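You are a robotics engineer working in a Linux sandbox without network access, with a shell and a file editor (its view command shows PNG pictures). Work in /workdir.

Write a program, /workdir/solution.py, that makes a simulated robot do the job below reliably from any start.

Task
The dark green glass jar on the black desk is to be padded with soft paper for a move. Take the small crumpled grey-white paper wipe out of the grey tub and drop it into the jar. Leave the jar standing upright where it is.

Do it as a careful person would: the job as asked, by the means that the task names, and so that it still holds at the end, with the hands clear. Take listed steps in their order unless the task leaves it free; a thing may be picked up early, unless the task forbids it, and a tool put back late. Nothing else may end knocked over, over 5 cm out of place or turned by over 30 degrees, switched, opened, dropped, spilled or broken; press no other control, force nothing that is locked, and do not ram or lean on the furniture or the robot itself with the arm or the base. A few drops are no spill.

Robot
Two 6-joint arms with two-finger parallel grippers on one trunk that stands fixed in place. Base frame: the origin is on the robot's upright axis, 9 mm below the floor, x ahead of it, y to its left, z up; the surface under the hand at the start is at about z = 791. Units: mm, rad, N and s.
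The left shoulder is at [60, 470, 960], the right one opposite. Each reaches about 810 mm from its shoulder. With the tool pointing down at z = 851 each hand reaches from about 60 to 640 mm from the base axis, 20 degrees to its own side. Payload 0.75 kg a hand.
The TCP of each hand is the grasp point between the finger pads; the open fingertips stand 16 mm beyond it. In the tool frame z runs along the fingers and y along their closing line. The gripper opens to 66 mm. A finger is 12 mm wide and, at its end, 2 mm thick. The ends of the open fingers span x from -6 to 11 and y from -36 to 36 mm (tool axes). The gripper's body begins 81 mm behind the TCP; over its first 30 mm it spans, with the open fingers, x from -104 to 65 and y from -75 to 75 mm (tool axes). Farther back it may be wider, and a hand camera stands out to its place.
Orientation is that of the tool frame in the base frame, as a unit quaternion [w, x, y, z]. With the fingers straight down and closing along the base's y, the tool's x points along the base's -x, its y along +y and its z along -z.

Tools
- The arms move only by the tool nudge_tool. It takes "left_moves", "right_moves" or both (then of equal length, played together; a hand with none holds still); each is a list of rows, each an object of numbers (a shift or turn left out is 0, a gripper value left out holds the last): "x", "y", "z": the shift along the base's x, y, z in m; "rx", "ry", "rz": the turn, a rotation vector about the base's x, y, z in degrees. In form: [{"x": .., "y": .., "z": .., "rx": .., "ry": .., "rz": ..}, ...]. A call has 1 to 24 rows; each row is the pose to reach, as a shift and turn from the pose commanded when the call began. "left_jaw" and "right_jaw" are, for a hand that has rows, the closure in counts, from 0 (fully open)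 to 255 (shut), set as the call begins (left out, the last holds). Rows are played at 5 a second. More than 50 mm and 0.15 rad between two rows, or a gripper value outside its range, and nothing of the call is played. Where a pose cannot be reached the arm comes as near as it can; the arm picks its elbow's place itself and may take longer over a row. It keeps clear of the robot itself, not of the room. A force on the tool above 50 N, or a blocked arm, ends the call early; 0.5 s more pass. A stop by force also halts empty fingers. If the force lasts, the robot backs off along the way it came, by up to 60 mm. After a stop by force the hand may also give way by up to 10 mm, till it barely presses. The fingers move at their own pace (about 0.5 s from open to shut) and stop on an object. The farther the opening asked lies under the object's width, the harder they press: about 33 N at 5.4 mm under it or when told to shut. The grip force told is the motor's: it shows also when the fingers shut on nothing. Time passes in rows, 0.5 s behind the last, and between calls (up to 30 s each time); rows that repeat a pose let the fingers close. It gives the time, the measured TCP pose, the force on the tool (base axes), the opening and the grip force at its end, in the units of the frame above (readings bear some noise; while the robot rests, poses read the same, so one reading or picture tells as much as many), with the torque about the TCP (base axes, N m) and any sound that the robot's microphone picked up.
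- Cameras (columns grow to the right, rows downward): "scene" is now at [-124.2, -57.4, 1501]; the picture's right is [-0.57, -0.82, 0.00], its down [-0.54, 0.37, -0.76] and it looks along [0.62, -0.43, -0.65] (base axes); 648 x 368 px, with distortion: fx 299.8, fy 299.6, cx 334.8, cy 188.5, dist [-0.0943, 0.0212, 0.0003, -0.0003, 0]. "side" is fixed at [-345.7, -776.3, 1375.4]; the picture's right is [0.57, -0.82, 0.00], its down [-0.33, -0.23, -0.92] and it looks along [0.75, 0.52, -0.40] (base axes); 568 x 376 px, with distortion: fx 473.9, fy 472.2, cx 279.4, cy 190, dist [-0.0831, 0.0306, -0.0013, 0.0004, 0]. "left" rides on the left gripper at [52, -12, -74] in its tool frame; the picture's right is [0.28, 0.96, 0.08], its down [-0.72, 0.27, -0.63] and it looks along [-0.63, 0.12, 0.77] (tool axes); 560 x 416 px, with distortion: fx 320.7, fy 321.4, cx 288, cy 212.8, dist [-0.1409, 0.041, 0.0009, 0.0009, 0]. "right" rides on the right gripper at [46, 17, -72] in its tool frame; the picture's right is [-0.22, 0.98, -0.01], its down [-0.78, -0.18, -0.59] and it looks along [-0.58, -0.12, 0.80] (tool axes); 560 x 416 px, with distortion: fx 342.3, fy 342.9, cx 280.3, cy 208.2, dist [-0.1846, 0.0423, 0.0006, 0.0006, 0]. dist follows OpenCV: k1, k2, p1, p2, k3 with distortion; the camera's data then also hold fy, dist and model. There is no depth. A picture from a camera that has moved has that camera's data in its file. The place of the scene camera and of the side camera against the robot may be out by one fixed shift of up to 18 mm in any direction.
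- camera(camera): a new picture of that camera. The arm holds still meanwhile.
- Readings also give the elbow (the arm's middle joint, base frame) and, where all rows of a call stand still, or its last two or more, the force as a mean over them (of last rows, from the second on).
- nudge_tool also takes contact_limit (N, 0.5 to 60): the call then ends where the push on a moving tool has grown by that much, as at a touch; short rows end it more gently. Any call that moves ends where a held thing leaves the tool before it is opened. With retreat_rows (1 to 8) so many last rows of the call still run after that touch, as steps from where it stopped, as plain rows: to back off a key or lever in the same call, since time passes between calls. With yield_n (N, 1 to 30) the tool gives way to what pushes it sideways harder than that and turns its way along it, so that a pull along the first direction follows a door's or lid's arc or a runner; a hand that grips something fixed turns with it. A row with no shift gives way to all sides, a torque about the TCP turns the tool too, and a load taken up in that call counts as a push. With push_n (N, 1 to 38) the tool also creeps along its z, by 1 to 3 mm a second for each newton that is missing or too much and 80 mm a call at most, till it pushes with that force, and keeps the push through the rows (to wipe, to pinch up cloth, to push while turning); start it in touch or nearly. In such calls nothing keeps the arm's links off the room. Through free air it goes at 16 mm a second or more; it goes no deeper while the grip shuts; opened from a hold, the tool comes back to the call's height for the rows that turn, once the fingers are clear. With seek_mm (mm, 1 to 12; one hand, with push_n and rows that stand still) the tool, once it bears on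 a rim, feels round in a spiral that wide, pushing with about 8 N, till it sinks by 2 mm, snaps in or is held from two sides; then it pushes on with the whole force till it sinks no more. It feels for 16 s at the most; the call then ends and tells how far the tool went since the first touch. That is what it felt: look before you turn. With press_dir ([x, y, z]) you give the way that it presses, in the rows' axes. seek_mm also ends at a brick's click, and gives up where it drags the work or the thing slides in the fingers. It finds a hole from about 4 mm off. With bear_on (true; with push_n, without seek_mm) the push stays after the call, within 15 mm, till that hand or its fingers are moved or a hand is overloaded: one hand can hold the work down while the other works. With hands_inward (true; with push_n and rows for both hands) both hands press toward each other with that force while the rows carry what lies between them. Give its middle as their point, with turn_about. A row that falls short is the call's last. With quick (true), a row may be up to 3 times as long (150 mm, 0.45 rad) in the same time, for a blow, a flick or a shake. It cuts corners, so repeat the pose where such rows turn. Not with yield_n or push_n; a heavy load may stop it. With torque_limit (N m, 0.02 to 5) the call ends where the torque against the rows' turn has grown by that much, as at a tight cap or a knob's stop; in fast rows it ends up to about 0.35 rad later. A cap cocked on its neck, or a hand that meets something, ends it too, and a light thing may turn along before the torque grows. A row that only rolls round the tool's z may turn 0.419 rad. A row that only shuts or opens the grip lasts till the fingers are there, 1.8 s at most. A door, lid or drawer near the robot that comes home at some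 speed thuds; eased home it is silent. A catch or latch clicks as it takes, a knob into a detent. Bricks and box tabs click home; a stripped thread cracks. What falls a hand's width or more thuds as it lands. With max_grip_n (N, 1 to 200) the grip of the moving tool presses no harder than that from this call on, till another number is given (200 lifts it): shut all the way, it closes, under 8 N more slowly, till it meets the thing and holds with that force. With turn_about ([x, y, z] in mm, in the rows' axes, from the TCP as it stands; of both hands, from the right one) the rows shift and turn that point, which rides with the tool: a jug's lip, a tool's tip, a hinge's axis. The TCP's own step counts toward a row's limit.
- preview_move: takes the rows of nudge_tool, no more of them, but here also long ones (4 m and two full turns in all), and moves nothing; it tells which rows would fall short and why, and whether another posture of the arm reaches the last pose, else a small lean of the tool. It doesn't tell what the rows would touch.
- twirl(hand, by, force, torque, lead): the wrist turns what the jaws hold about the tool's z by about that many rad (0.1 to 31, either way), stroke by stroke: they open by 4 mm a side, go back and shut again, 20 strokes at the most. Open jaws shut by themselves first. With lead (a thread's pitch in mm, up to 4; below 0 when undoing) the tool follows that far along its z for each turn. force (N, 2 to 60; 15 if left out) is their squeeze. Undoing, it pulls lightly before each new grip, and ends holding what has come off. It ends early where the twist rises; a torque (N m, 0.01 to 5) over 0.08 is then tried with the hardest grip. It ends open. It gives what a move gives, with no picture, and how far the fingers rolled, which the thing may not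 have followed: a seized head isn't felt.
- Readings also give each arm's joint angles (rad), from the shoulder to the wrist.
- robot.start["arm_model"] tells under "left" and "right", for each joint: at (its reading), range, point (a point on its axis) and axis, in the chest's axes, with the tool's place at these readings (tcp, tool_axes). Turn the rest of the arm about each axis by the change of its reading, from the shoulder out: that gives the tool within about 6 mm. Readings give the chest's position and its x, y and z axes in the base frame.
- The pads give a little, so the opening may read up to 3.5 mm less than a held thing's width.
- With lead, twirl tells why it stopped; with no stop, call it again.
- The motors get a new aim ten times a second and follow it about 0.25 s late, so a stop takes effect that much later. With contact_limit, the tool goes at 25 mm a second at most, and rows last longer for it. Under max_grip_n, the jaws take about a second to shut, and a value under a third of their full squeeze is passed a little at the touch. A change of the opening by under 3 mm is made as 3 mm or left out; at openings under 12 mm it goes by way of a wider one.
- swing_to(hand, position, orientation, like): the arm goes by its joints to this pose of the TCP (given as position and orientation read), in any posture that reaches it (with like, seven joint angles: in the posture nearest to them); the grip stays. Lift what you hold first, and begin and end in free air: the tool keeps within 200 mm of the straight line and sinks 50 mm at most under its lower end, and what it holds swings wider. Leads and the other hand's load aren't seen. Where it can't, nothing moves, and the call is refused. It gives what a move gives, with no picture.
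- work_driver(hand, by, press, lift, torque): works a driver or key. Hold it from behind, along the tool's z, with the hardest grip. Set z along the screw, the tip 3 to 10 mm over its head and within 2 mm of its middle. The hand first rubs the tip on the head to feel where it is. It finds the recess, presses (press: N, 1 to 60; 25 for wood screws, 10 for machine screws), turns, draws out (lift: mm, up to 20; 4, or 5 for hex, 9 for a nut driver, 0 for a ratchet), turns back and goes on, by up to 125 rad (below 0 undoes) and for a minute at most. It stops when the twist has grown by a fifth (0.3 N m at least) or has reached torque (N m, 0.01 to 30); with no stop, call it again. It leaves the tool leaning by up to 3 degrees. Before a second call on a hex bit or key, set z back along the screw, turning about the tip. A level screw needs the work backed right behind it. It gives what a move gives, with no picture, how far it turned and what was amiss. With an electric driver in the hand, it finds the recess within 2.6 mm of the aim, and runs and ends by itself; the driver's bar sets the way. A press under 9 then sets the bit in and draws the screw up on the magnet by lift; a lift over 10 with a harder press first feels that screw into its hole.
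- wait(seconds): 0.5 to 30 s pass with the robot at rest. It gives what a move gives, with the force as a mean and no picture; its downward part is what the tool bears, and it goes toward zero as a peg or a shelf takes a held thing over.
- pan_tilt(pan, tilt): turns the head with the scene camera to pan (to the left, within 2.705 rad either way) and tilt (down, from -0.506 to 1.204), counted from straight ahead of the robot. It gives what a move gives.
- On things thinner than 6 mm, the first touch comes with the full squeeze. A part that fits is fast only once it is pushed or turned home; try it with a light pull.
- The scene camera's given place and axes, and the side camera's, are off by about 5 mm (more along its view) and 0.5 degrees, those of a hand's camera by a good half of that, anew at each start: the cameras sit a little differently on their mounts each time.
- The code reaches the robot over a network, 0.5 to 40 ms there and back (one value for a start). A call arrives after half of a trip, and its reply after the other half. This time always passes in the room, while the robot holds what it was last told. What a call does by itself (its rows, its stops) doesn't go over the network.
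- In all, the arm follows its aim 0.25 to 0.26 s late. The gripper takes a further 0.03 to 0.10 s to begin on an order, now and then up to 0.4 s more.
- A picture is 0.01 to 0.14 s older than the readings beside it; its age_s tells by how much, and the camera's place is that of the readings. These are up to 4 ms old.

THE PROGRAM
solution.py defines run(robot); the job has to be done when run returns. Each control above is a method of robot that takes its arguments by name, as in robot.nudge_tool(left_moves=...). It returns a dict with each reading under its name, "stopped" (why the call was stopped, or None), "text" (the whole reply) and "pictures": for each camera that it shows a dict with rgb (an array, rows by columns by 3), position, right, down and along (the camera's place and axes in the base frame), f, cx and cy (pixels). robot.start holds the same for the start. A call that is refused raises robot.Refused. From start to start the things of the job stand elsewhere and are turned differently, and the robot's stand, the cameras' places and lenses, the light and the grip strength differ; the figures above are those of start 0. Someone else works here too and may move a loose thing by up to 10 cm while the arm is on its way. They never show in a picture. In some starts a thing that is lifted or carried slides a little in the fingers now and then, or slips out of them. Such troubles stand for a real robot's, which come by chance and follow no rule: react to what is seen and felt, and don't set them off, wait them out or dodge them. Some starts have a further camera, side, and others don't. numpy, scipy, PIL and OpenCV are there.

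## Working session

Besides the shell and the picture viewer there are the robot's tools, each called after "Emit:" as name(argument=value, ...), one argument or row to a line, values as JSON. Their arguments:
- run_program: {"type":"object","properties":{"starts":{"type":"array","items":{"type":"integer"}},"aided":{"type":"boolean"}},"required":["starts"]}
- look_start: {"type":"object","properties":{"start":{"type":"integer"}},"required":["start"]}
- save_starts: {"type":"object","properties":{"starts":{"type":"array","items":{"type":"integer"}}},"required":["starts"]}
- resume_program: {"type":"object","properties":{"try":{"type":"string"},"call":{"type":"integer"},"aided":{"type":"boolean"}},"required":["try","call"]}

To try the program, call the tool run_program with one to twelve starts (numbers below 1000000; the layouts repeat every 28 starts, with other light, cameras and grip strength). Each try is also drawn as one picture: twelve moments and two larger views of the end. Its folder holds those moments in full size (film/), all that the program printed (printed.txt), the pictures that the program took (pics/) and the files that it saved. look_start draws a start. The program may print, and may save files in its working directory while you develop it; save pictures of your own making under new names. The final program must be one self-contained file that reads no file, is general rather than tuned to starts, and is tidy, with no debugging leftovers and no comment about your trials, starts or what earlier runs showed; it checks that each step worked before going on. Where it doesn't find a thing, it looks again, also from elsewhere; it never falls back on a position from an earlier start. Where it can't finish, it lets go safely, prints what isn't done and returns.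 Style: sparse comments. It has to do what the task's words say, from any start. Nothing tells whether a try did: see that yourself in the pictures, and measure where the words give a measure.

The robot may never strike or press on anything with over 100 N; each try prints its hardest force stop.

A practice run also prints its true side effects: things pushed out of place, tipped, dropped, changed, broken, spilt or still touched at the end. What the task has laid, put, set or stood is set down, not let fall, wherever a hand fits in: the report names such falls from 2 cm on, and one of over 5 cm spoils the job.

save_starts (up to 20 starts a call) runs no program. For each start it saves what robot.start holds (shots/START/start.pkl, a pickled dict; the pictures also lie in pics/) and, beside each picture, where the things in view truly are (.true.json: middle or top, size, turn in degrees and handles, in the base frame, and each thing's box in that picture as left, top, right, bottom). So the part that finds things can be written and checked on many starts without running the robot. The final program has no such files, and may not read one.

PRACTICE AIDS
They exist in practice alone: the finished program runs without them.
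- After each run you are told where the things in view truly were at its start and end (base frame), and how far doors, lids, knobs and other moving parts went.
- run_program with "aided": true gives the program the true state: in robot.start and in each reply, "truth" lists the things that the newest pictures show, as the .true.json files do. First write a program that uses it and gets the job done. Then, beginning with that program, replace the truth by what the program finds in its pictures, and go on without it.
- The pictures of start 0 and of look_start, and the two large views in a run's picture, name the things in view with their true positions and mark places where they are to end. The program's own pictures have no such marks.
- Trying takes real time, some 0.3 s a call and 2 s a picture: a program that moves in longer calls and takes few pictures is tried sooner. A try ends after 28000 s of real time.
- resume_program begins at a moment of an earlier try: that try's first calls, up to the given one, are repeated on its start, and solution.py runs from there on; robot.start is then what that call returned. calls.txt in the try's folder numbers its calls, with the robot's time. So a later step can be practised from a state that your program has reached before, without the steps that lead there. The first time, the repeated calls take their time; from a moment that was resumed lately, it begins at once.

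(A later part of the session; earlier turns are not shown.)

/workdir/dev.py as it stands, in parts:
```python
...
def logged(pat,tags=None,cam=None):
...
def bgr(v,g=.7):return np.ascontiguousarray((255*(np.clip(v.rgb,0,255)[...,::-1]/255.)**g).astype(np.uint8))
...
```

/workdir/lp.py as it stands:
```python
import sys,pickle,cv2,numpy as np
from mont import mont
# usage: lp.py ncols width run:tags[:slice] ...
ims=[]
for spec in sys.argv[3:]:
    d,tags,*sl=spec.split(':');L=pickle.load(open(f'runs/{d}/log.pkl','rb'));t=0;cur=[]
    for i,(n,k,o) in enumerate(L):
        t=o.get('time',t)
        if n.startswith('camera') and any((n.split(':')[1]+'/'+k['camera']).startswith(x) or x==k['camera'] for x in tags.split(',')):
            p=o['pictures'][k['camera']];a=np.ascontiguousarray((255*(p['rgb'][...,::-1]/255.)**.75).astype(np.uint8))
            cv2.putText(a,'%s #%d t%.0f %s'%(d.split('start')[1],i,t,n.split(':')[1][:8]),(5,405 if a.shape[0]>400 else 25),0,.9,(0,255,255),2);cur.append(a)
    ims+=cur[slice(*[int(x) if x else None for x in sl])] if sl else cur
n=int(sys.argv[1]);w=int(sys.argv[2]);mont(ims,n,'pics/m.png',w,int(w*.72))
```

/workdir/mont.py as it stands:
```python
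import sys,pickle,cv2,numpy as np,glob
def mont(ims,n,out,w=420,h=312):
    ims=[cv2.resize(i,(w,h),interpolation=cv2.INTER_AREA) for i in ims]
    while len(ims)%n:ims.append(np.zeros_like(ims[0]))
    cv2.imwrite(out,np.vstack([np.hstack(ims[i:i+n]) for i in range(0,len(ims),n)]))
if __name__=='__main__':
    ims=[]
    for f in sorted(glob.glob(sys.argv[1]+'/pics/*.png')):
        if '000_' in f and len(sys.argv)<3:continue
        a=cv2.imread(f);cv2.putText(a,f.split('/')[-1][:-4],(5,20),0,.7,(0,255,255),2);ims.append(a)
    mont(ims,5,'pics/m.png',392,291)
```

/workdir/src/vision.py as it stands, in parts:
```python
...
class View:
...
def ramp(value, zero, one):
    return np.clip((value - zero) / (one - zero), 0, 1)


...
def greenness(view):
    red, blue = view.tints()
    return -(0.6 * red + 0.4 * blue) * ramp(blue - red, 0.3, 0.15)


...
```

Emit:
run_program(
  starts=[0,1,8,10,18,25],
  aided=true,
)

```text
start 0: the program ran to its end; ended at 42 s after 43 calls; force stops 0; side effects: none; picture: runs/015_start0/film.png
truly, at the start (base frame, mm): crumpled wipe middle [377.0, -635.0, 806.0]; pen jar middle [700.0, -565.0, 854.0], turned 37.0 degrees; grey parts tub middle [343.0, -645.0, 837.0], turned -130.0 degrees; set list middle [603.0, -359.0, 791.0], its own corners [[548.0, -183.0, 791.0], [418.0, -362.0, 793.0], [658.0, -536.0, 791.0], [787.0, -356.0, 791.0]], 100% lying open; coiled data cable middle [558.0, -564.0, 793.0]
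truly, at the end (base frame, mm): crumpled wipe middle [706.0, -577.0, 811.0]; pen jar middle [700.0, -565.0, 854.0], turned 37.0 degrees; coiled data cable middle [558.0, -564.0, 793.0]; set list middle [603.0, -359.0, 791.0], its own corners [[548.0, -183.0, 791.0], [418.0, -362.0, 793.0], [658.0, -536.0, 791.0], [787.0, -356.0, 791.0]], 100% lying open; drinking glass middle [840.0, -493.0, 859.0], turned -121.0 degrees; synthesizer high a sharp key middle [775.0, -227.0, 910.0], turned to -0.0 degrees (shut 0.0, open 4.0); synthesizer high b key middle [732.0, -207.0, 900.0], turned to -0.0 degrees (shut 0.0, open 4.0); synthesizer volume knob middle [847.0, -261.0, 952.0], turned to 0.0 degrees (shut 0.0, open 270.0); synthesizer tempo knob middle [895.0, -291.0, 996.0], turned to 0.0 degrees (shut 0.0, open 270.0); synthesizer high g sharp key middle [791.0, -207.0, 910.0], turned to -0.0 degrees (shut 0.0, open 4.0); synthesizer high a key middle [748.0, -188.0, 900.0], turned to -0.0 degrees (shut 0.0, open 4.0); modular synth power switch middle [925.0, -399.0, 1173.0], turned to -0.0 degrees (shut 0.0, open 50.0); synthesizer high f sharp key middle [807.0, -188.0, 910.0], turned to -0.0 degrees (shut 0.0, open 4.0); synthesizer high g key middle [764.0, -169.0, 900.0], turned to -0.0 degrees (shut 0.0, open 4.0); orange patch cable source plug middle [916.0, -313.0, 1176.0], turned -130.0 degrees; synthesizer spread knob middle [927.0, -253.0, 996.0], turned to 270.0 degrees (shut 0.0, open 270.0)
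truly, parts that move: synthesizer high a sharp key turns from 0 (shut) to 4 (open) degrees: -0 at the start, -0 to -0 on the way, -0 at the end; synthesizer high b key turns from 0 (shut) to 4 (open) degrees: -0 at the start, -0 to -0 on the way, -0 at the end; synthesizer volume knob turns from 0 (shut) to 270 (open) degrees: 0 at the start, 0 to 0 on the way, 0 at the end; synthesizer tempo knob turns from 0 (shut) to 270 (open) degrees: 0 at the start, 0 to 0 on the way, 0 at the end; synthesizer high g sharp key turns from 0 (shut) to 4 (open) degrees: -0 at the start, -0 to -0 on the way, -0 at the end; synthesizer high a key turns from 0 (shut) to 4 (open) degrees: -0 at the start, -0 to -0 on the way, -0 at the end; modular synth power switch turns from 0 (shut) to 50 (open) degrees: -0 at the start, -0 to -0 on the way, -0 at the end; synthesizer high f sharp key turns from 0 (shut) to 4 (open) degrees: -0 at the start, -0 to -0 on the way, -0 at the end
The wipe is in the jar.

start 1: the program ran to its end; ended at 48 s after 40 calls; force stops 0; side effects: none; picture: runs/015_start1/film.png
truly, at the start (base frame, mm): crumpled wipe middle [373.0, -122.0, 773.0]; pen jar middle [547.0, 150.0, 821.0], turned -102.0 degrees; grey parts tub middle [357.0, -152.0, 802.0], turned -84.0 degrees; set list middle [335.0, 226.0, 759.0], its own corners [[174.0, 308.0, 758.0], [211.0, 94.0, 760.0], [497.0, 143.0, 759.0], [460.0, 357.0, 759.0]], 100% lying open; coiled data cable middle [487.0, 55.0, 760.0]; synthesizer high b key middle [318.0, 421.0, 866.0], turned to -0.0 degrees (shut 0.0, open 4.0); computer mouse middle [331.0, -426.0, 777.0], turned -35.0 degrees; synthesizer high a sharp key middle [361.0, 437.0, 875.0], turned to -0.0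 degrees (shut 0.0, open 4.0); synthesizer high a key middle [316.0, 445.0, 866.0], turned to -0.0 degrees (shut 0.0, open 4.0); note block middle [555.0, -366.0, 800.0], turned -67.0 degrees; synthesizer power switch middle [481.0, 438.0, 957.0], turned to -0.0 degrees (shut 0.0, open 50.0); synthesizer high g sharp key middle [359.0, 462.0, 875.0], turned to -0.0 degrees (shut 0.0, open 4.0); synthesizer high g key middle [313.0, 470.0, 866.0], turned to -0.0 degrees (shut 0.0, open 4.0); synthesizer volume knob middle [435.0, 463.0, 916.0], turned to 0.0 degrees (shut 0.0, open 270.0); synthesizer high f sharp key middle [356.0, 486.0, 875.0], turned to -0.0 degrees (shut 0.0, open 4.0); synthesizer high f key middle [311.0, 494.0, 866.0], turned to -0.0 degrees (shut 0.0, open 4.0)
truly, at the end (base frame, mm): crumpled wipe middle [545.0, 143.0, 784.0]; pen jar middle [547.0, 150.0, 821.0], turned -102.0 degrees; set list middle [335.0, 226.0, 759.0], its own corners [[174.0, 308.0, 758.0], [211.0, 94.0, 760.0], [497.0, 143.0, 759.0], [460.0, 357.0, 759.0]], 100% lying open; coiled data cable middle [487.0, 55.0, 760.0]; memory stick middle [509.0, -33.0, 763.0], turned 18.0 degrees; synthesizer high b key middle [318.0, 421.0, 866.0], turned to -0.0 degrees (shut 0.0, open 4.0); synthesizer high a sharp key middle [361.0, 437.0, 875.0], turned to -0.0 degrees (shut 0.0, open 4.0); synthesizer volume knob middle [435.0, 463.0, 916.0], turned to 0.0 degrees (shut 0.0, open 270.0); drinking glass middle [645.0, 301.0, 824.0], turned -125.0 degrees; synthesizer high a key middle [316.0, 445.0, 866.0], turned to -0.0 degrees (shut 0.0, open 4.0); synthesizer high g sharp key middle [359.0, 462.0, 875.0], turned to -0.0 degrees (shut 0.0, open 4.0); synthesizer tempo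 knob middle [489.0, 477.0, 960.0], turned to 0.0 degrees (shut 0.0, open 270.0); grey parts tub middle [357.0, -152.0, 802.0], turned -84.0 degrees; computer mouse middle [331.0, -426.0, 777.0], turned -35.0 degrees; synthesizer high g key middle [313.0, 470.0, 866.0], turned to -0.0 degrees (shut 0.0, open 4.0); synthesizer high f sharp key middle [356.0, 486.0, 875.0], turned to -0.0 degrees (shut 0.0, open 4.0)
truly, parts that move: synthesizer high b key turns from 0 (shut) to 4 (open) degrees: -0 at the start, -0 to -0 on the way, -0 at the end; synthesizer high a sharp key turns from 0 (shut) to 4 (open) degrees: -0 at the start, -0 to -0 on the way, -0 at the end; synthesizer high a key turns from 0 (shut) to 4 (open) degrees: -0 at the start, -0 to -0 on the way, -0 at the end; synthesizer power switch turns from 0 (shut) to 50 (open) degrees: -0 at the start, -0 to -0 on the way, -0 at the end; synthesizer high g sharp key turns from 0 (shut) to 4 (open) degrees: -0 at the start, -0 to -0 on the way, -0 at the end; synthesizer high g key turns from 0 (shut) to 4 (open) degrees: -0 at the start, -0 to -0 on the way, -0 at the end; synthesizer volume knob turns from 0 (shut) to 270 (open) degrees: 0 at the start, 0 to 0 on the way, 0 at the end; synthesizer high f sharp key turns from 0 (shut) to 4 (open) degrees: -0 at the start, -0 to -0 on the way, -0 at the end
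23 MOVED crumpled wipe [373.0, -122.0, 773.0] [370.0, -125.0, 773.0]
The wipe is in the jar.

start 8: the program ran to its end; ended at 35 s after 32 calls; force stops 0; side effects: none; picture: runs/015_start8/film.png
truly, at the start (base frame, mm): crumpled wipe middle [714.0, 350.0, 802.0]; pen jar middle [694.0, 650.0, 851.0], turned -43.0 degrees; synthesizer high b key middle [283.0, 705.0, 897.0], turned to -0.0 degrees (shut 0.0, open 4.0); synthesizer high a key middle [263.0, 721.0, 897.0], turned to -0.0 degrees (shut 0.0, open 4.0); synthesizer high a sharp key middle [302.0, 748.0, 907.0], turned to -0.0 degrees (shut 0.0, open 4.0); synthesizer high g key middle [244.0, 737.0, 897.0], turned to -0.0 degrees (shut 0.0, open 4.0); synthesizer high g sharp key middle [283.0, 765.0, 907.0], turned to -0.0 degrees (shut 0.0, open 4.0); synthesizer high f key middle [224.0, 754.0, 897.0], turned to -0.0 degrees (shut 0.0, open 4.0); synthesizer high f sharp key middle [263.0, 781.0, 907.0], turned to -0.0 degrees (shut 0.0, open 4.0); synthesizer high e key middle [205.0, 770.0, 897.0], turned to -0.0 degrees (shut 0.0, open 4.0); set list middle [436.0, 576.0, 788.0], its own corners [[259.0, 520.0, 787.0], [440.0, 391.0, 789.0], [613.0, 632.0, 787.0], [432.0, 761.0, 787.0]], 100% lying open; synthesizer volume knob middle [337.0, 820.0, 948.0], turned to 0.0 degrees (shut 0.0, open 270.0)
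truly, at the end (base frame, mm): crumpled wipe middle [703.0, 653.0, 813.0]; pen jar middle [694.0, 650.0, 851.0], turned -43.0 degrees; coiled data cable middle [669.0, 562.0, 789.0]; set list middle [436.0, 576.0, 788.0], its own corners [[259.0, 520.0, 787.0], [440.0, 391.0, 789.0], [613.0, 632.0, 787.0], [432.0, 761.0, 787.0]], 100% lying open; grey parts tub middle [720.0, 317.0, 831.0], turned -39.0 degrees; drinking glass middle [543.0, 821.0, 861.0], turned -46.0 degrees; synthesizer high a sharp key middle [302.0, 748.0, 907.0], turned to -0.0 degrees (shut 0.0, open 4.0); synthesizer volume knob middle [337.0, 820.0, 948.0], turned to 0.0 degrees (shut 0.0, open 270.0); synthesizer tempo knob middle [366.0, 869.0, 993.0], turned to 0.0 degrees (shut 0.0, open 270.0); synthesizer high a key middle [263.0, 721.0, 897.0], turned to -0.0 degrees (shut 0.0, open 4.0); synthesizer high g sharp key middle [283.0, 765.0, 907.0], turned to -0.0 degrees (shut 0.0, open 4.0); synthesizer high g key middle [244.0, 737.0, 897.0], turned to -0.0 degrees (shut 0.0, open 4.0); synthesizer high f sharp key middle [263.0, 781.0, 907.0], turned to -0.0 degrees (shut 0.0, open 4.0)
truly, parts that move: synthesizer high b key turns from 0 (shut) to 4 (open) degrees: -0 at the start, -0 to -0 on the way, -0 at the end; synthesizer high a key turns from 0 (shut) to 4 (open) degrees: -0 at the start, -0 to -0 on the way, -0 at the end; synthesizer high a sharp key turns from 0 (shut) to 4 (open) degrees: -0 at the start, -0 to -0 on the way, -0 at the end; synthesizer high g key turns from 0 (shut) to 4 (open) degrees: -0 at the start, -0 to -0 on the way, -0 at the end; synthesizer high g sharp key turns from 0 (shut) to 4 (open) degrees: -0 at the start, -0 to -0 on the way, -0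 at the end; synthesizer high f key turns from 0 (shut) to 4 (open) degrees: -0 at the start, -0 to -0 on the way, -0 at the end; synthesizer high f sharp key turns from 0 (shut) to 4 (open) degrees: -0 at the start, -0 to -0 on the way, -0 at the end; synthesizer high e key turns from 0 (shut) to 4 (open) degrees: -0 at the start, -0 to -0 on the way, -0 at the end
The wipe is in the jar.

start 10: the program ran to its end; ended at 48 s after 41 calls; force stops 0; side effects: none; picture: runs/015_start10/film.png
truly, at the start (base frame, mm): crumpled wipe middle [434.0, -125.0, 708.0]; pen jar middle [635.0, 70.0, 748.0], turned -21.0 degrees; grey parts tub middle [414.0, -147.0, 739.0], turned -92.0 degrees; set list middle [432.0, 197.0, 693.0], its own corners [[296.0, 287.0, 692.0], [307.0, 91.0, 694.0], [569.0, 106.0, 692.0], [558.0, 302.0, 692.0]], 100% lying open; computer mouse middle [379.0, -419.0, 710.0], turned -91.0 degrees; synthesizer high b key middle [437.0, 373.0, 789.0], turned to -0.0 degrees (shut 0.0, open 4.0); synthesizer high a sharp key middle [477.0, 384.0, 798.0], turned to -0.0 degrees (shut 0.0, open 4.0); note block middle [572.0, -375.0, 706.0], turned -44.0 degrees; synthesizer high a key middle [437.0, 396.0, 789.0], turned to -0.0 degrees (shut 0.0, open 4.0); coiled data cable middle [553.0, 29.0, 694.0]; synthesizer high g sharp key middle [477.0, 406.0, 798.0], turned to -0.0 degrees (shut 0.0, open 4.0); synthesizer high g key middle [437.0, 418.0, 789.0], turned to -0.0 degrees (shut 0.0, open 4.0); synthesizer volume knob middle [546.0, 400.0, 835.0], turned to 0.0 degrees (shut 0.0, open 270.0); synthesizer high f sharp key middle [478.0, 429.0, 798.0], turned to -0.0 degrees (shut 0.0, open 4.0); synthesizer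 tempo knob middle [596.0, 407.0, 874.0], turned to 0.0 degrees (shut 0.0, open 270.0); synthesizer high f key middle [438.0, 440.0, 789.0], turned to -0.0 degrees (shut 0.0, open 4.0)
truly, at the end (base frame, mm): crumpled wipe middle [628.0, 67.0, 713.0]; pen jar middle [635.0, 70.0, 748.0], turned -21.0 degrees; coiled data cable middle [553.0, 29.0, 694.0]; set list middle [432.0, 197.0, 693.0], its own corners [[296.0, 287.0, 692.0], [307.0, 91.0, 694.0], [569.0, 106.0, 692.0], [558.0, 302.0, 692.0]], 100% lying open; drinking glass middle [668.0, 229.0, 754.0], turned -52.0 degrees; grey parts tub middle [413.0, -147.0, 739.0], turned -92.0 degrees; synthesizer high b key middle [437.0, 373.0, 789.0], turned to -0.0 degrees (shut 0.0, open 4.0); synthesizer high a sharp key middle [477.0, 384.0, 798.0], turned to -0.0 degrees (shut 0.0, open 4.0); synthesizer volume knob middle [546.0, 400.0, 835.0], turned to 0.0 degrees (shut 0.0, open 270.0); synthesizer tempo knob middle [596.0, 407.0, 874.0], turned to 0.0 degrees (shut 0.0, open 270.0); travel flask middle [400.0, -830.0, 1029.0], turned -91.0 degrees; synthesizer high a key middle [437.0, 396.0, 789.0], turned to -0.0 degrees (shut 0.0, open 4.0); synthesizer high g sharp key middle [477.0, 406.0, 798.0], turned to -0.0 degrees (shut 0.0, open 4.0); arm lamp arm middle [463.0, -669.0, 1355.0], turned to 0.0 degrees (shut 0.0, open 60.0); synthesizer high g key middle [437.0, 418.0, 789.0], turned to -0.0 degrees (shut 0.0, open 4.0); synthesizer high f sharp key middle [478.0, 429.0, 798.0], turned to -0.0 degrees (shut 0.0, open 4.0)
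truly, parts that move: synthesizer high b key turns from 0 (shut) to 4 (open) degrees: -0 at the start, -0 to -0 on the way, -0 at the end; synthesizer high a sharp key turns from 0 (shut) to 4 (open) degrees: -0 at the start, -0 to -0 on the way, -0 at the end; synthesizer high a key turns from 0 (shut) to 4 (open) degrees: -0 at the start, -0 to -0 on the way, -0 at the end; synthesizer high g sharp key turns from 0 (shut) to 4 (open) degrees: -0 at the start, -0 to -0 on the way, -0 at the end; synthesizer high g key turns from 0 (shut) to 4 (open) degrees: -0 at the start, -0 to -0 on the way, -0 at the end; synthesizer volume knob turns from 0 (shut) to 270 (open) degrees: 0 at the start, 0 to 0 on the way, 0 at the end; synthesizer high f sharp key turns from 0 (shut) to 4 (open) degrees: -0 at the start, -0 to -0 on the way, -0 at the end; synthesizer tempo knob turns from 0 (shut) to 270 (open) degrees: 0 at the start, 0 to 0 on the way, 0 at the end
The wipe is in the jar.

start 18: the program ran to its end; ended at 101 s after 79 calls; force stops 0; side effects: none; picture: runs/015_start18/film.png
truly, at the start (base frame, mm): crumpled wipe middle [392.0, -165.0, 720.0]; pen jar middle [631.0, 110.0, 761.0], turned -26.0 degrees; grey parts tub middle [374.0, -187.0, 751.0], turned -97.0 degrees; synthesizer high b key middle [453.0, 335.0, 803.0], turned to -0.0 degrees (shut 0.0, open 4.0); synthesizer high a key middle [456.0, 357.0, 803.0], turned to -0.0 degrees (shut 0.0, open 4.0); synthesizer high a sharp key middle [495.0, 341.0, 812.0], turned to -0.0 degrees (shut 0.0, open 4.0); set list middle [430.0, 156.0, 705.0], its own corners [[302.0, 263.0, 704.0], [292.0, 63.0, 706.0], [558.0, 50.0, 705.0], [568.0, 250.0, 705.0]], 100%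 lying open; synthesizer high g key middle [458.0, 380.0, 803.0], turned to -0.0 degrees (shut 0.0, open 4.0); computer mouse middle [323.0, -411.0, 723.0], turned -38.0 degrees; synthesizer high g sharp key middle [498.0, 364.0, 812.0], turned to -0.0 degrees (shut 0.0, open 4.0); orange patch cable source plug middle [644.0, 346.0, 1051.0], turned -97.0 degrees; synthesizer power switch middle [602.0, 318.0, 886.0], turned to -0.0 degrees (shut 0.0, open 50.0)
truly, at the end (base frame, mm): crumpled wipe middle [625.0, 101.0, 728.0]; pen jar middle [631.0, 110.0, 761.0], turned -26.0 degrees; set list middle [430.0, 156.0, 705.0], its own corners [[302.0, 263.0, 704.0], [292.0, 63.0, 706.0], [558.0, 50.0, 705.0], [568.0, 250.0, 705.0]], 100% lying open; synthesizer high a sharp key middle [495.0, 341.0, 812.0], turned to -0.0 degrees (shut 0.0, open 4.0); synthesizer volume knob middle [566.0, 350.0, 849.0], turned to 0.0 degrees (shut 0.0, open 270.0); synthesizer high b key middle [453.0, 335.0, 803.0], turned to -0.0 degrees (shut 0.0, open 4.0); synthesizer tempo knob middle [617.0, 352.0, 890.0], turned to 0.0 degrees (shut 0.0, open 270.0); synthesizer high g sharp key middle [498.0, 364.0, 812.0], turned to -0.0 degrees (shut 0.0, open 4.0); synthesizer high a key middle [456.0, 357.0, 803.0], turned to -0.0 degrees (shut 0.0, open 4.0); coiled data cable middle [533.0, -26.0, 706.0]; travel flask middle [287.0, -878.0, 1047.0], turned -97.0 degrees; synthesizer high f sharp key middle [500.0, 386.0, 812.0], turned to -0.0 degrees (shut 0.0, open 4.0); synthesizer high g key middle [458.0, 380.0, 803.0], turned to -0.0 degrees (shut 0.0, open 4.0); drinking glass middle [739.0, 165.0, 766.0], turned -120.0 degrees; orange patch cable source plug middle [644.0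, 346.0, 1051.0], turned -97.0 degrees; synthesizer spread knob middle [623.0, 396.0, 890.0], turned to 270.0 degrees (shut 0.0, open 270.0)
truly, parts that move: synthesizer high b key turns from 0 (shut) to 4 (open) degrees: -0 at the start, -0 to -0 on the way, -0 at the end; synthesizer high a key turns from 0 (shut) to 4 (open) degrees: -0 at the start, -0 to -0 on the way, -0 at the end; synthesizer high a sharp key turns from 0 (shut) to 4 (open) degrees: -0 at the start, -0 to -0 on the way, -0 at the end; synthesizer high g key turns from 0 (shut) to 4 (open) degrees: -0 at the start, -0 to -0 on the way, -0 at the end; synthesizer high g sharp key turns from 0 (shut) to 4 (open) degrees: -0 at the start, -0 to -0 on the way, -0 at the end; synthesizer power switch turns from 0 (shut) to 50 (open) degrees: -0 at the start, -0 to -0 on the way, -0 at the end; arm lamp arm turns from 0 (shut) to 60 (open) degrees: 0 at the start, 0 to 0 on the way, 0 at the end; small carton left flap turns from 0 (shut) to 120 (open) degrees: 31.9 at the start, 31.9 to 31.9 on the way, 31.9 at the end
12 TROUBLE OutOfReach('the left hand cannot get at the wipe')
55 MOVED grey parts tub [374.0, -187.0, 751.0] [361.0, -176.0, 751.0]
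58 attempt False
83 MOVED grey parts tub [359.0, -174.0, 751.0] [351.0, -159.0, 751.0]
The wipe is in the jar.

start 25: the program ran to its end; ended at 241 s after 189 calls; force stops 0; side effects: none; picture: runs/015_start25/film.png
truly, at the start (base frame, mm): crumpled wipe middle [381.0, -143.0, 719.0]; pen jar middle [606.0, 2.0, 763.0], turned 180.0 degrees; set list middle [416.0, 179.0, 706.0], its own corners [[287.0, 286.0, 706.0], [277.0, 85.0, 708.0], [545.0, 73.0, 706.0], [554.0, 274.0, 706.0]], 100% lying open; synthesizer high b key middle [439.0, 359.0, 805.0], turned to -0.0 degrees (shut 0.0, open 4.0); synthesizer high a sharp key middle [481.0, 365.0, 814.0], turned to -0.0 degrees (shut 0.0, open 4.0); synthesizer high a key middle [441.0, 381.0, 805.0], turned to -0.0 degrees (shut 0.0, open 4.0); grey parts tub middle [361.0, -166.0, 746.0], turned -97.0 degrees; synthesizer high g sharp key middle [483.0, 388.0, 814.0], turned to -0.0 degrees (shut 0.0, open 4.0); synthesizer high g key middle [444.0, 404.0, 805.0], turned to -0.0 degrees (shut 0.0, open 4.0); synthesizer volume knob middle [552.0, 375.0, 852.0], turned to 0.0 degrees (shut 0.0, open 270.0); coiled data cable middle [519.0, -4.0, 708.0]; synthesizer high f sharp key middle [486.0, 411.0, 814.0], turned to -0.0 degrees (shut 0.0, open 4.0); computer mouse middle [372.0, -377.0, 724.0], turned -131.0 degrees; synthesizer high f key middle [446.0, 427.0, 805.0], turned to -0.0 degrees (shut 0.0, open 4.0); synthesizer tempo knob middle [604.0, 376.0, 892.0], turned to 0.0 degrees (shut 0.0, open 270.0); orange patch cable source plug middle [631.0, 370.0, 1055.0], turned -97.0 degrees
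truly, at the end (base frame, mm): crumpled wipe middle [604.0, 2.0, 724.0]; pen jar middle [606.0, 2.0, 763.0], turned 180.0 degrees; coiled data cable middle [519.0, -4.0, 708.0]; set list middle [416.0, 179.0, 706.0], its own corners [[287.0, 286.0, 706.0], [277.0, 85.0, 708.0], [545.0, 73.0, 706.0], [554.0, 274.0, 706.0]], 100% lying open; grey parts tub middle [361.0, -166.0, 746.0], turned -97.0 degrees; drinking glass middle [666.0, 155.0, 766.0], turned -122.0 degrees; synthesizer high b key middle [439.0, 359.0, 805.0], turned to -0.0 degrees (shut 0.0, open 4.0); synthesizer high a sharp key middle [481.0, 365.0, 814.0], turned to -0.0 degrees (shut 0.0, open 4.0); synthesizer volume knob middle [552.0, 375.0, 852.0], turned to 0.0 degrees (shut 0.0, open 270.0); synthesizer high a key middle [441.0, 381.0, 805.0], turned to -0.0 degrees (shut 0.0, open 4.0); synthesizer high g sharp key middle [483.0, 388.0, 814.0], turned to -0.0 degrees (shut 0.0, open 4.0); synthesizer tempo knob middle [604.0, 376.0, 892.0], turned to 0.0 degrees (shut 0.0, open 270.0); modular synth power switch middle [680.0, 310.0, 1052.0], turned to -0.0 degrees (shut 0.0, open 50.0); synthesizer high g key middle [444.0, 404.0, 805.0], turned to -0.0 degrees (shut 0.0, open 4.0); synthesizer high f sharp key middle [486.0, 411.0, 814.0], turned to -0.0 degrees (shut 0.0, open 4.0); orange patch cable source plug middle [631.0, 370.0, 1055.0], turned -97.0 degrees
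truly, parts that move: synthesizer high b key turns from 0 (shut) to 4 (open) degrees: -0 at the start, -0 to -0 on the way, -0 at the end; synthesizer high a sharp key turns from 0 (shut) to 4 (open) degrees: -0 at the start, -0 to -0 on the way, -0 at the end; synthesizer high a key turns from 0 (shut) to 4 (open) degrees: -0 at the start, -0 to -0 on the way, -0 at the end; synthesizer high g sharp key turns from 0 (shut) to 4 (open) degrees: -0 at the start, -0 to -0 on the way, -0 at the end; synthesizer high g key turns from 0 (shut) to 4 (open) degrees: -0 at the start, -0 to -0 on the way, -0 at the end; synthesizer volume knob turns from 0 (shut) to 270 (open) degrees: 0 at the start, 0 to 0 on the way, 0 at the end; synthesizer high f sharp key turns from 0 (shut) to 4 (open) degrees: -0 at the start, -0 to -0 on the way, -0 at the end; synthesizer high f key turns from 0 (shut) to 4 (open) degrees: -0 at the start, -0 to -0 on the way, -0 at the end
49 TROUBLE Trouble('the hand cannot get over the jar')
111 TROUBLE Trouble('the hand cannot get over the jar')
181 TROUBLE Trouble('the jar does not stay in sight')
The wipe is in the jar.
```

```bash
cd /workdir && grep -E "release|jar|TROUBLE|edge|grip|pinch" runs/015_start25/out.txt | cut -c1-110; echo; grep -vE "upright|tub 0" runs/015_start18/out.txt | sed -n '8,200p' | cut -c1-110 | grep -vE "^[0-9]+ jar"
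```

```text
7 desk z 708 sc 0.932 in -6.5 jar [ 7.6 -2.8  2.1] shift [0. 0. 0.] glass [678.4 156.  708. ]
15 desk z 709 sc 0.932 in -6.5 jar [  5.3 -12.5   2.7] shift [ -2.8 -14.1   0.5] glass [675.6 141.7 708.5]
15 pinch [44. 10.  0.] 66.0 clr 43
24 grip 11.2 1.9
24 edge 17.0 q 0.71
27 release [  6.  54. 180.] clr 28
34 jar [ 12.8 -21.7  -5.3] 0.80 0.58
35 jar [ 11.8 -18.6  -5.3] 0.78 0.36
36 jar [ 16.2 -15.7 -12. ] 0.73 0.21
38 jar [ 18.3 -12.5 -13.5] 0.85 0.36
38 jar [ 17.4 -14.4 -14. ] 0.52 0.19
41 release [   6.   60. -156.] clr 19
44 jar [ 20.4 -26.4  -5. ] 0.40 0.71
46 jar [ 33.8 -28.  -12.5] 1.00 0.46
49 jar [ 23.4 -17.1 -12.5] 0.48 0.15
49 release [   6.   60. -156.] clr -12
49 TROUBLE Trouble('the hand cannot get over the jar')
49 pinch [39. 10.  0.] 66.0 clr 28
69 desk z 707 sc 0.930 in -6.9 jar [  8.6 -16.4   0.9] shift [ -2.8 -14.1   0.5] glass [680.3 141.6 707. ]
78 desk z 706 sc 0.932 in -6.5 jar [ 8.2 -9.1 -0.3] shift [-4.1 -5.6 -2.5] glass [674.3 150.2 705.5]
78 pinch [-141.    8. -180.] 66.0 clr 24
89 grip 12.9 1.4
89 edge 17.0 q 0.69
93 release [   6.   60. -168.] clr 28
100 jar [ 12.3 -23.2  -0.8] 0.77 0.60
101 jar [ 19.  -19.4  -9.5] 0.86 0.26
102 jar [ 15.1 -15.9  -4.2] 0.53 0.15
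104 release [   6.   60. -156.] clr 12
106 jar [ 19.7 -26.2  -7. ] 0.42 0.62
108 jar [ 31.9 -27.5  -9. ] 1.00 0.46
111 jar [ 21.4 -17.7  -9. ] 0.56 0.18
111 release [   6.   60. -156.] clr -12
111 TROUBLE Trouble('the hand cannot get over the jar')
111 pinch [40. 10. -0.] 66.0 clr 28
134 desk z 706 sc 0.932 in -6.5 jar [ 8.2 -8.9 -0.3] shift [-4.1 -5.6 -2.5] glass [674.4 150.4 705.5]
143 desk z 707 sc 0.932 in -6.5 jar [  8.2 -16.3   1.4] shift [ -4.1 -12.7  -0.7] glass [674.3 143.  707.3]
143 pinch [40. 10.  0.] 66.0 clr 31
152 grip 14.8 1.0
152 edge 15.5 q 0.82
155 release [   6.   57. -168.] clr 25
161 jar [ 10.  -23.1  -0.1] 0.78 0.57
163 jar [ 13.  -19.3  -4.4] 0.82 0.29
164 jar [ 13.8 -15.7  -4.4] 0.60 0.18
166 release [   2.   60. -168.] clr 21
168 jar [ 15.8 -23.5  -2.4] 0.71 0.39
170 jar [ 16.8 -19.   -2.4] 0.56 0.18
170 release [   2.   60. -168.] clr 15
172 jar [ 16.6 -22.7  -3.9] 0.76 0.32
174 jar [ 16.6 -19.2  -3.9] 0.62 0.19
174 release [   6.   60. -156.] clr 15
176 jar [ 15.7 -25.2  -1.4] 0.73 0.56
178 jar [ 21.7 -19.3 -10.1] 0.62 0.31
180 jar [ 17.  -15.7  -6.1] 0.44 0.14
181 TROUBLE Trouble('the jar does not stay in sight')
181 pinch [43. 10.  0.] 66.0 clr 46
202 desk z 707 sc 0.932 in -6.5 jar [  4.1 -10.9   1.4] shift [ -4.1 -12.7  -0.7] glass [674.4 143.2 707.3]
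210 desk z 703 sc 0.930 in -6.9 jar [ 5.2 -9.3 -2.8] shift [-6.1 -6.9 -3.2] glass [676.8 148.8 703.3]
210 pinch [44. 10.  0.] 66.0 clr 47
221 grip 14.3 1.0
221 edge 19.0 q 0.75
224 release [  9.  51. 180.] clr 27
230 jar [  9.  -21.1  -2.8] 0.76 0.51
232 jar [ 11.2 -17.9  -7.1] 0.84 0.46
233 jar [ 11.9 -15.4  -8.5] 0.93 0.31
234 jar [ 13.1 -13.5  -9. ] 0.88 0.56
235 jar [ 12.7 -13.3  -9.5] 0.95 0.54
236 jar [ 10.9 -13.8  -7. ] 0.94 0.36

10 look True 2 [-1.5 12.1 -4.6] m0.7 tool [-66.5 -32.6 168.3]
12   mv l [303.8 -95.9 845.4] err [-0.1 -0.6  1. ] F29 g 66.0 0.0 
12 look True 3 [-1.3 -3.8 -6.1] m1.0 tool [-70.9  43.4 153.2]
12 tub 1.02
12 desk z 700 sc 0.922 in -6.9 jar [ 6.3 -3.7 -5.2] shift [-2.3 -6.2 -0.6] glass [752.6 175.9 699.9]
12 pinch [-123.    5.   -0.] 66.0 clr -100
12 TROUBLE OutOfReach('the left hand cannot get at the wipe')
14   mv l [302.2 -93.7 873.7] err [-3.6  4.6 -6.4] F10 g 66.0 0.0 
18   mv l [ -11.3  282.9 1099.8] err [ 7.3 -4.1 22.4] F9 g 66.0 0.0 
18 tub 1.03
18 desk z 700 sc 0.922 in -6.9 jar [ 6.4 -3.7 -5.2] shift [-2.3 -6.2 -0.6] glass [757.8 180.  699.9]
18 spots [[282.0, 411.0, -7.0], [-17.0, -26.0, -7.0], [-1.0, -4.0, -7.0], [358.0, 395.0, -7.0]]
26   mv r [441.4  49.1 923.5] err [ -2.4  -1.  -11.1] F27 g 66.0 0.0 
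26 look False 0 [282.2 410.6  -6.5] m-1.0 tool [-168.9  -49.6  320.8]
29   mv r [ 273.5 -240.7  923.5] err [ 0.2  0.  11.2] F14 g 66.0 0.0 
29 look True 1 [-12.5   9.8  -6. ] m0.2 tool [-123.9   -6.9  227.6]
31   mv r [ 338.5 -222.4  869. ] err [-2.5 -4.1  4.3] F14 g 66.0 0.0 
31 look True 2 [11.1 10.4 -5.3] m1.2 tool [-89.9   4.5 163.5]
32   mv r [ 319.6 -154.5  844.7] err [-0.1 -0.3 -3.3] F14 g 66.0 0.0 
32 look True 3 [-3.9 -4.4 -2.4] m1.7 tool [-34.  -57.1 125.8]
32 tub 1.02
32 desk z 700 sc 0.922 in -6.9 jar [ 6.2 -4.9 -5.1] shift [-2.4 -7.3 -0.5] glass [757.6 178.8 700. ]
32 pinch [43. 10.  0.] 66.0 clr 57
35   mv r [ 381.1 -175.8  830.9] err [ 0.5 -0.8 -1.2] F13 g 66.0 0.0 
35 look True 4 [ 2.6 -2.9 -4.3] m1.7 tool [  4.2  -2.1 115. ]
37   mv r [ 380.1 -176.8  755.8] err [ 1.4  0.7 -2. ] F8 g 66.0 0.0 
37 look True 5 [ 4.9 -3.9 -0. ] m1.8 tool [-9.5 -5.1 36.3]
39   mv r [ 396.2 -169.6  733.8] err [-2.3 -3.  -2.4] F15 g 66.0 0.1 
40   mv r [ 396.2 -169.6  733.8] err [ 0.1 -0.3 -1.6] F17 g 66.0 0.1 
40 look True 6 [ 2.7 -2.3  1. ] m1.4 tool [ 1.5  2.9 11.2]
42 grip 14.6 1.9
42 edge 17.5 q 0.74
44   mv r [ 389.5 -174.3  821.8] err [-2.4 -5.4 -2.7] F9 g 12.1 4.0 
45   mv r [ 349.7 -212.9  873.9] err [5.4 3.9 4.3] F16 g 12.1 3.3 
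45 pinch [45. 10. -0.] 66.0 clr 46
50   mv r [ 373.5 -154.2  839.8] err [ 0.5 -0.1  0.1] F15 g 12.1 3.4 
52   mv r [ 378.5 -149.1  758.1] err [-1.4 -0.3 -1.7] F16 g 12.1 3.0 
53   mv r [ 380.2 -147.4  730.2] err [ 1.3 -0.2  0.1] F16 g 12.1 3.1 
55 MOVED grey parts tub [374.0, -187.0, 751.0] [361.0, -176.0, 751.0]
57   mv r [ 379.3 -153.4  821.1] err [-5.8 -5.5 -2. ] F11 g 66.0 0.0 
58   mv r [ 338.  -194.1  873.9] err [1.8 1.8 1.7] F15 g 66.0 0.0 
58 attempt False
62   mv r [ 176.6 -632.7 1099.8] err [4.8 2.3 4.2] F13 g 66.0 0.0 
62 tub 1.03
62 desk z 700 sc 0.922 in -6.9 jar [ 6.1 -5.4 -5.1] shift [-2.4 -7.3 -0.5] glass [757.5 178.2 700. ]
62 spots [[-8.0, -4.0, -6.0], [9.0, -11.0, -6.0], [-9.0, -45.0, -6.0], [305.0, 377.0, -6.0], [210.0, -196.0, -
68   mv l [298.9 -45.1 923.5] err [-2.4 -2.  -4.2] F30 g 66.0 0.1 
68 look True 1 [ 9.9  4.  -6. ] m0.1 tool [-92.4  39.5 215.8]
69   mv l [365.2 -40.2 869. ] err [-0.1  1.  -1.5] F31 g 66.0 0.0 
69 look True 2 [ 0.6 10.2 -5.2] m0.7 tool [-60.9 -34.6 161.1]
70   mv l [293.9 -81.8 844.8] err [-0.2 -3.1 -2. ] F5 g 66.0 0.1 
70 look True 3 [ 1.2 -1.6 -7.8] m0.9 tool [-60.7  46.3 142.6]
70 tub 1.01
70 desk z 701 sc 0.922 in -6.9 jar [ 8.8 -3.7 -3.7] shift [ 0.2 -5.6  0.9] glass [760.2 179.9 701.4]
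70 pinch [-83.  35.   0.] 66.0 clr 10
74   mv l [ 368.6 -101.6  823. ] err [-1.1  2.5 -3.8] F8 g 66.0 0.0 
74 look True 4 [-6.3 11.5 -7.8] m1.5 tool [ 40.7  -5.  102. ]
77   mv l [ 370.9 -119.5  749.5] err [-3.9  1.3 -0.2] F8 g 66.0 0.1 
77 look True 5 [ -5.9   4.5 -10.7] m1.2 tool [14.6 -0.9 38.6]
78   mv l [ 366.4 -122.3  724.9] err [-0.9  0.9  0.3] F28 g 66.0 0.0 
78 look True 6 [-5.3  2.7 -9.1] m1.7 tool [ 0.7  1.2 16.9]
81 grip 10.8 2.4
81 edge 13.5 q 0.82
83 MOVED grey parts tub [359.0, -174.0, 751.0] [351.0, -159.0, 751.0]
83   mv l [361.9 -96.1 810. ] err [ -1.7   6.9 -12.2] F28 g 9.6 2.3 
85   mv l [336.5 -45.2 875.3] err [ 5.3 -1.6  5. ] F22 g 10.8 1.5 
85 release [ -7.  36. 180.] clr 53
89   mv l [526.5 120.  900.7] err [ 2.9 -2.5  5.3] F23 g 10.8 1.2 
90   mv l [566.2 115.2 900.7] err [ 6.8  0.5 -3.3] F25 g 10.8 1.3 
92   mv l [596.1 110.5 889.4] err [ 5.5 -0.2 -8.5] F28 g 10.8 1.7 
93   mv l [620.1 107.7 869.4] err [  3.9   0.2 -12.2] F32 g 10.8 1.7 
94   mv l [628.9 106.7 850.7] err [  2.9   2.6 -11.8] F32 g 10.8 1.4 
95   mv l [628.7 106.1 849.7] err [ 0.7  2.1 -5.8] F20 g 10.8 1.1 
96   mv l [629.4 106.2 849.8] err [ 1.2 -1.8  8.1] F24 g 10.8 2.1 
96 centred True [ 3. -3. 20.]
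98 heard drop thud
98 inside 0.88
99   mv l [620.2 104.7 888.8] err [ 0.7 -0.8 -8.1] F36 g 65.4 0.0 
101   mv l [506.7 122.4 915.7] err [ 1.5 -0.1  7.6] F22 g 65.4 0.0 
101 attempt True
101 end cpu 20
```

```bash
cd /workdir && for s in 0 1 8 10; do echo == $s; grep -E "release|jar|TROUBLE|edge|grip|pinch|centred|inside|look True [67]" runs/015_start$s/out.txt | cut -c1-90; done; python lp.py 6 300 015_start25:sight_jar:0:18
```

```text
== 0
5 desk z 791 sc 1.042 in -39.0 jar [ 47.5 -13.3   1.2] shift [0. 0. 0.] glass [ 887.9 -504
12 desk z 772 sc 1.042 in -39.0 jar [ 24.7  -6.1 -17.1] shift [-18.1   4.7 -18.3] glass [ 
12 pinch [-27.  10.   0.] 66.0 clr 58
20 look True 6 [ 0.6 -0.5 -2.9] m1.1 tool [-0.2  0.5 12.7]
22 grip 11.6 4.6
22 edge 16.0 q 0.78
25 release [-31.  36. 180.] clr 57
32 jar [  0.5  -3.2 -13.6] 0.93 0.62
33 jar [ 0.3 -1.6 -9.2] 0.97 0.57
34 jar [  1.4  -3.  -13.2] 0.93 0.32
35 jar [  0.6  -3.5 -10.7] 0.97 0.47
36 jar [  0.4  -2.6 -10.2] 0.97 0.47
38 jar [  0.2  -2.4 -10.2] 0.95 0.36
38 centred True [ 2. -2. 12.]
39 inside 0.88
== 1
6 desk z 759 sc 1.000 in 6.4 jar [ 0.4 -2.4 -0.4] shift [0. 0. 0.] glass [646.5 294.6 759.
15 desk z 752 sc 0.998 in 6.4 jar [-3.5  8.3 -8.2] shift [-6.2 10.3 -6. ] glass [642.5 305
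15 pinch [-63.  22.   0.] 66.0 clr 30
23 grip 11.2 1.4
23 edge 21.0 q 0.79
29 release [  6.  36. 180.] clr 65
34 jar [ 18.    0.2 -13.2] 0.53 0.22
36 jar [-3.3  8.5 -8.2] 0.00 0.21
39 jar [ 8.3  8.5 -2.7] 0.75 0.39
40 jar [4.1 6.4 8.2] 0.76 0.50
42 jar [4.5 6.6 9.5] 0.81 0.43
43 jar [4.3 6.1 6. ] 0.83 0.54
43 centred True [ 0.  3. 14.]
44 inside 1.00
== 8
3 desk z 780 sc 1.028 in 50.6 jar [19.2  3.2 -7. ] shift [0. 0. 0.] glass [567.7 832.4 780
11 desk z 781 sc 1.028 in 50.6 jar [20.8  0.  -6.4] shift [ 1.5 -3.1  0.5] glass [569.3 82
11 pinch [-11.  30.   0.] 66.0 clr 20
17 look True 6 [ 0.2 -7.4  0.7] m1.1 tool [ 3.6 -0.3 12.1]
19 grip 11.8 5.1
19 edge 23.5 q 0.82
22 release [ 39.  36. 180.] clr 38
28 jar [ 7.6  5.2 -1.9] 0.74 0.69
29 jar [ 3.8  2.7 -1.9] 0.83 0.64
30 jar [ 0.  -0.8  2.1] 1.00 0.56
30 centred True [ 0.  2. 21.]
32 inside 1.00
== 10
7 desk z 693 sc 0.912 in -1.6 jar [15.4 10.4  0.7] shift [0. 0. 0.] glass [691.3 243.5 693
16 desk z 690 sc 0.912 in -1.6 jar [13.4 24.5 -2.6] shift [-1.9 14.1 -3.3] glass [689.4 25
16 pinch [-57.  35.  -0.] 66.0 clr 21
24 look True 6 [ 9.8 10.2 -2. ] m1.6 tool [ 1.1 -4.2 19.1]
27 grip 14.4 1.2
27 edge 20.5 q 0.77
31 release [ -6.  39. 180.] clr 33
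37 jar [-1.  16.4 -9.1] 0.76 0.62
38 jar [-1.  15.3 -7. ] 0.79 0.58
39 jar [ 1.9 13.5 -7. ] 0.95 0.56
40 jar [ 3.1 13.7 -6.5] 0.91 0.53
42 jar [ 2.9 13.2 -6.5] 0.86 0.56
43 jar [ 0.4 12.1 -5. ] 0.94 0.51
43 centred True [-1.  0. 19.]
44 inside 1.00
```

View /workdir/pics/m.png

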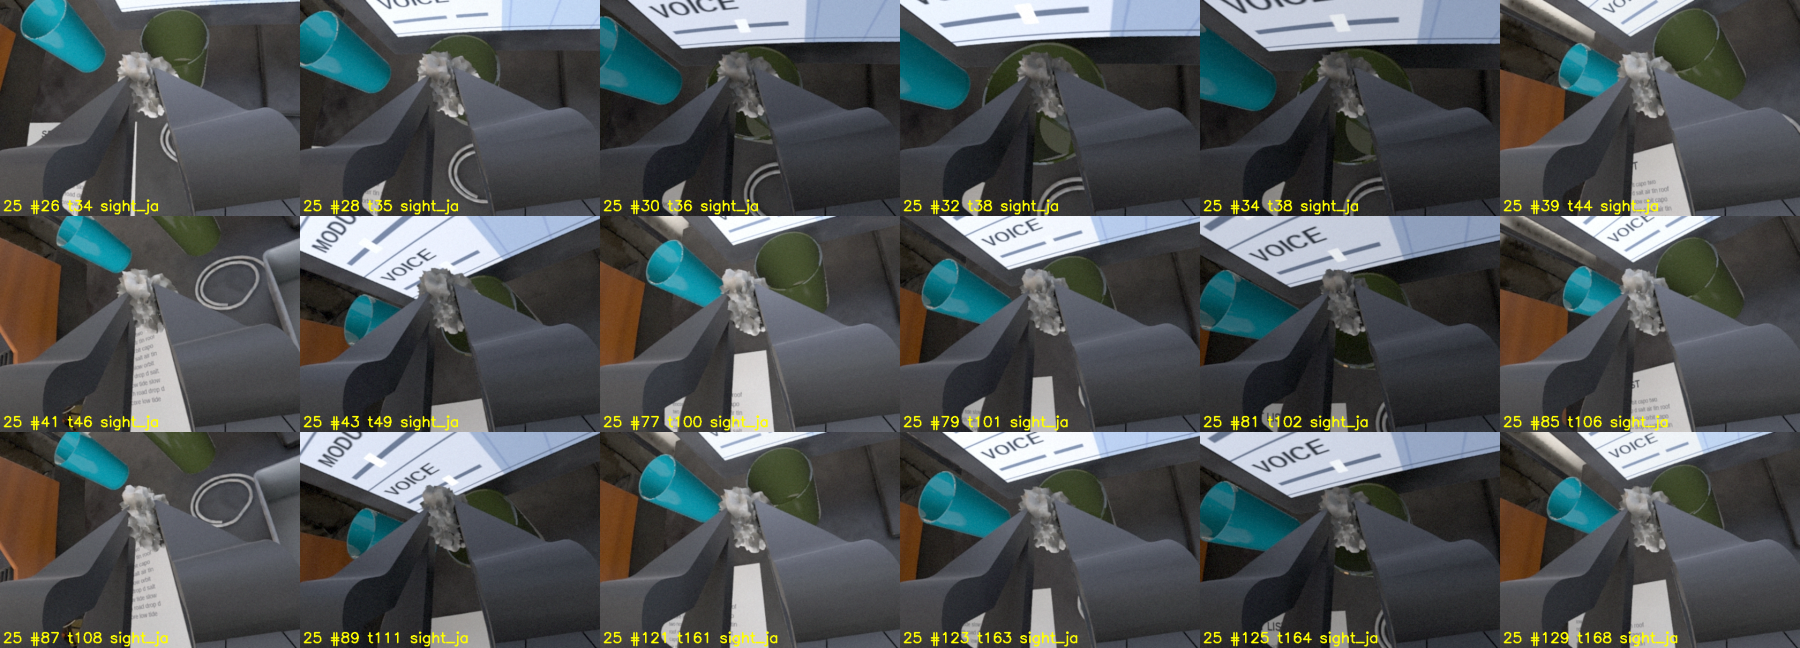

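```bash
cd /workdir && cat > v10.py <<'E'
exec(open('dev.py').read())
ims=[]
for s,tag,c,p,T,rd in logged('015_start1',['sight_jar'],'hand'):
    v=View(p);ims+=[bgr(v),cv2.cvtColor((255*ramp(greenness(v),0.04,0.13)).astype(np.uint8),8)]
mont(ims[0:8:2]+ims[1:8:2],4,'pics/m.png',360,267)
E
python v10.py
```

```text
(no output)
```

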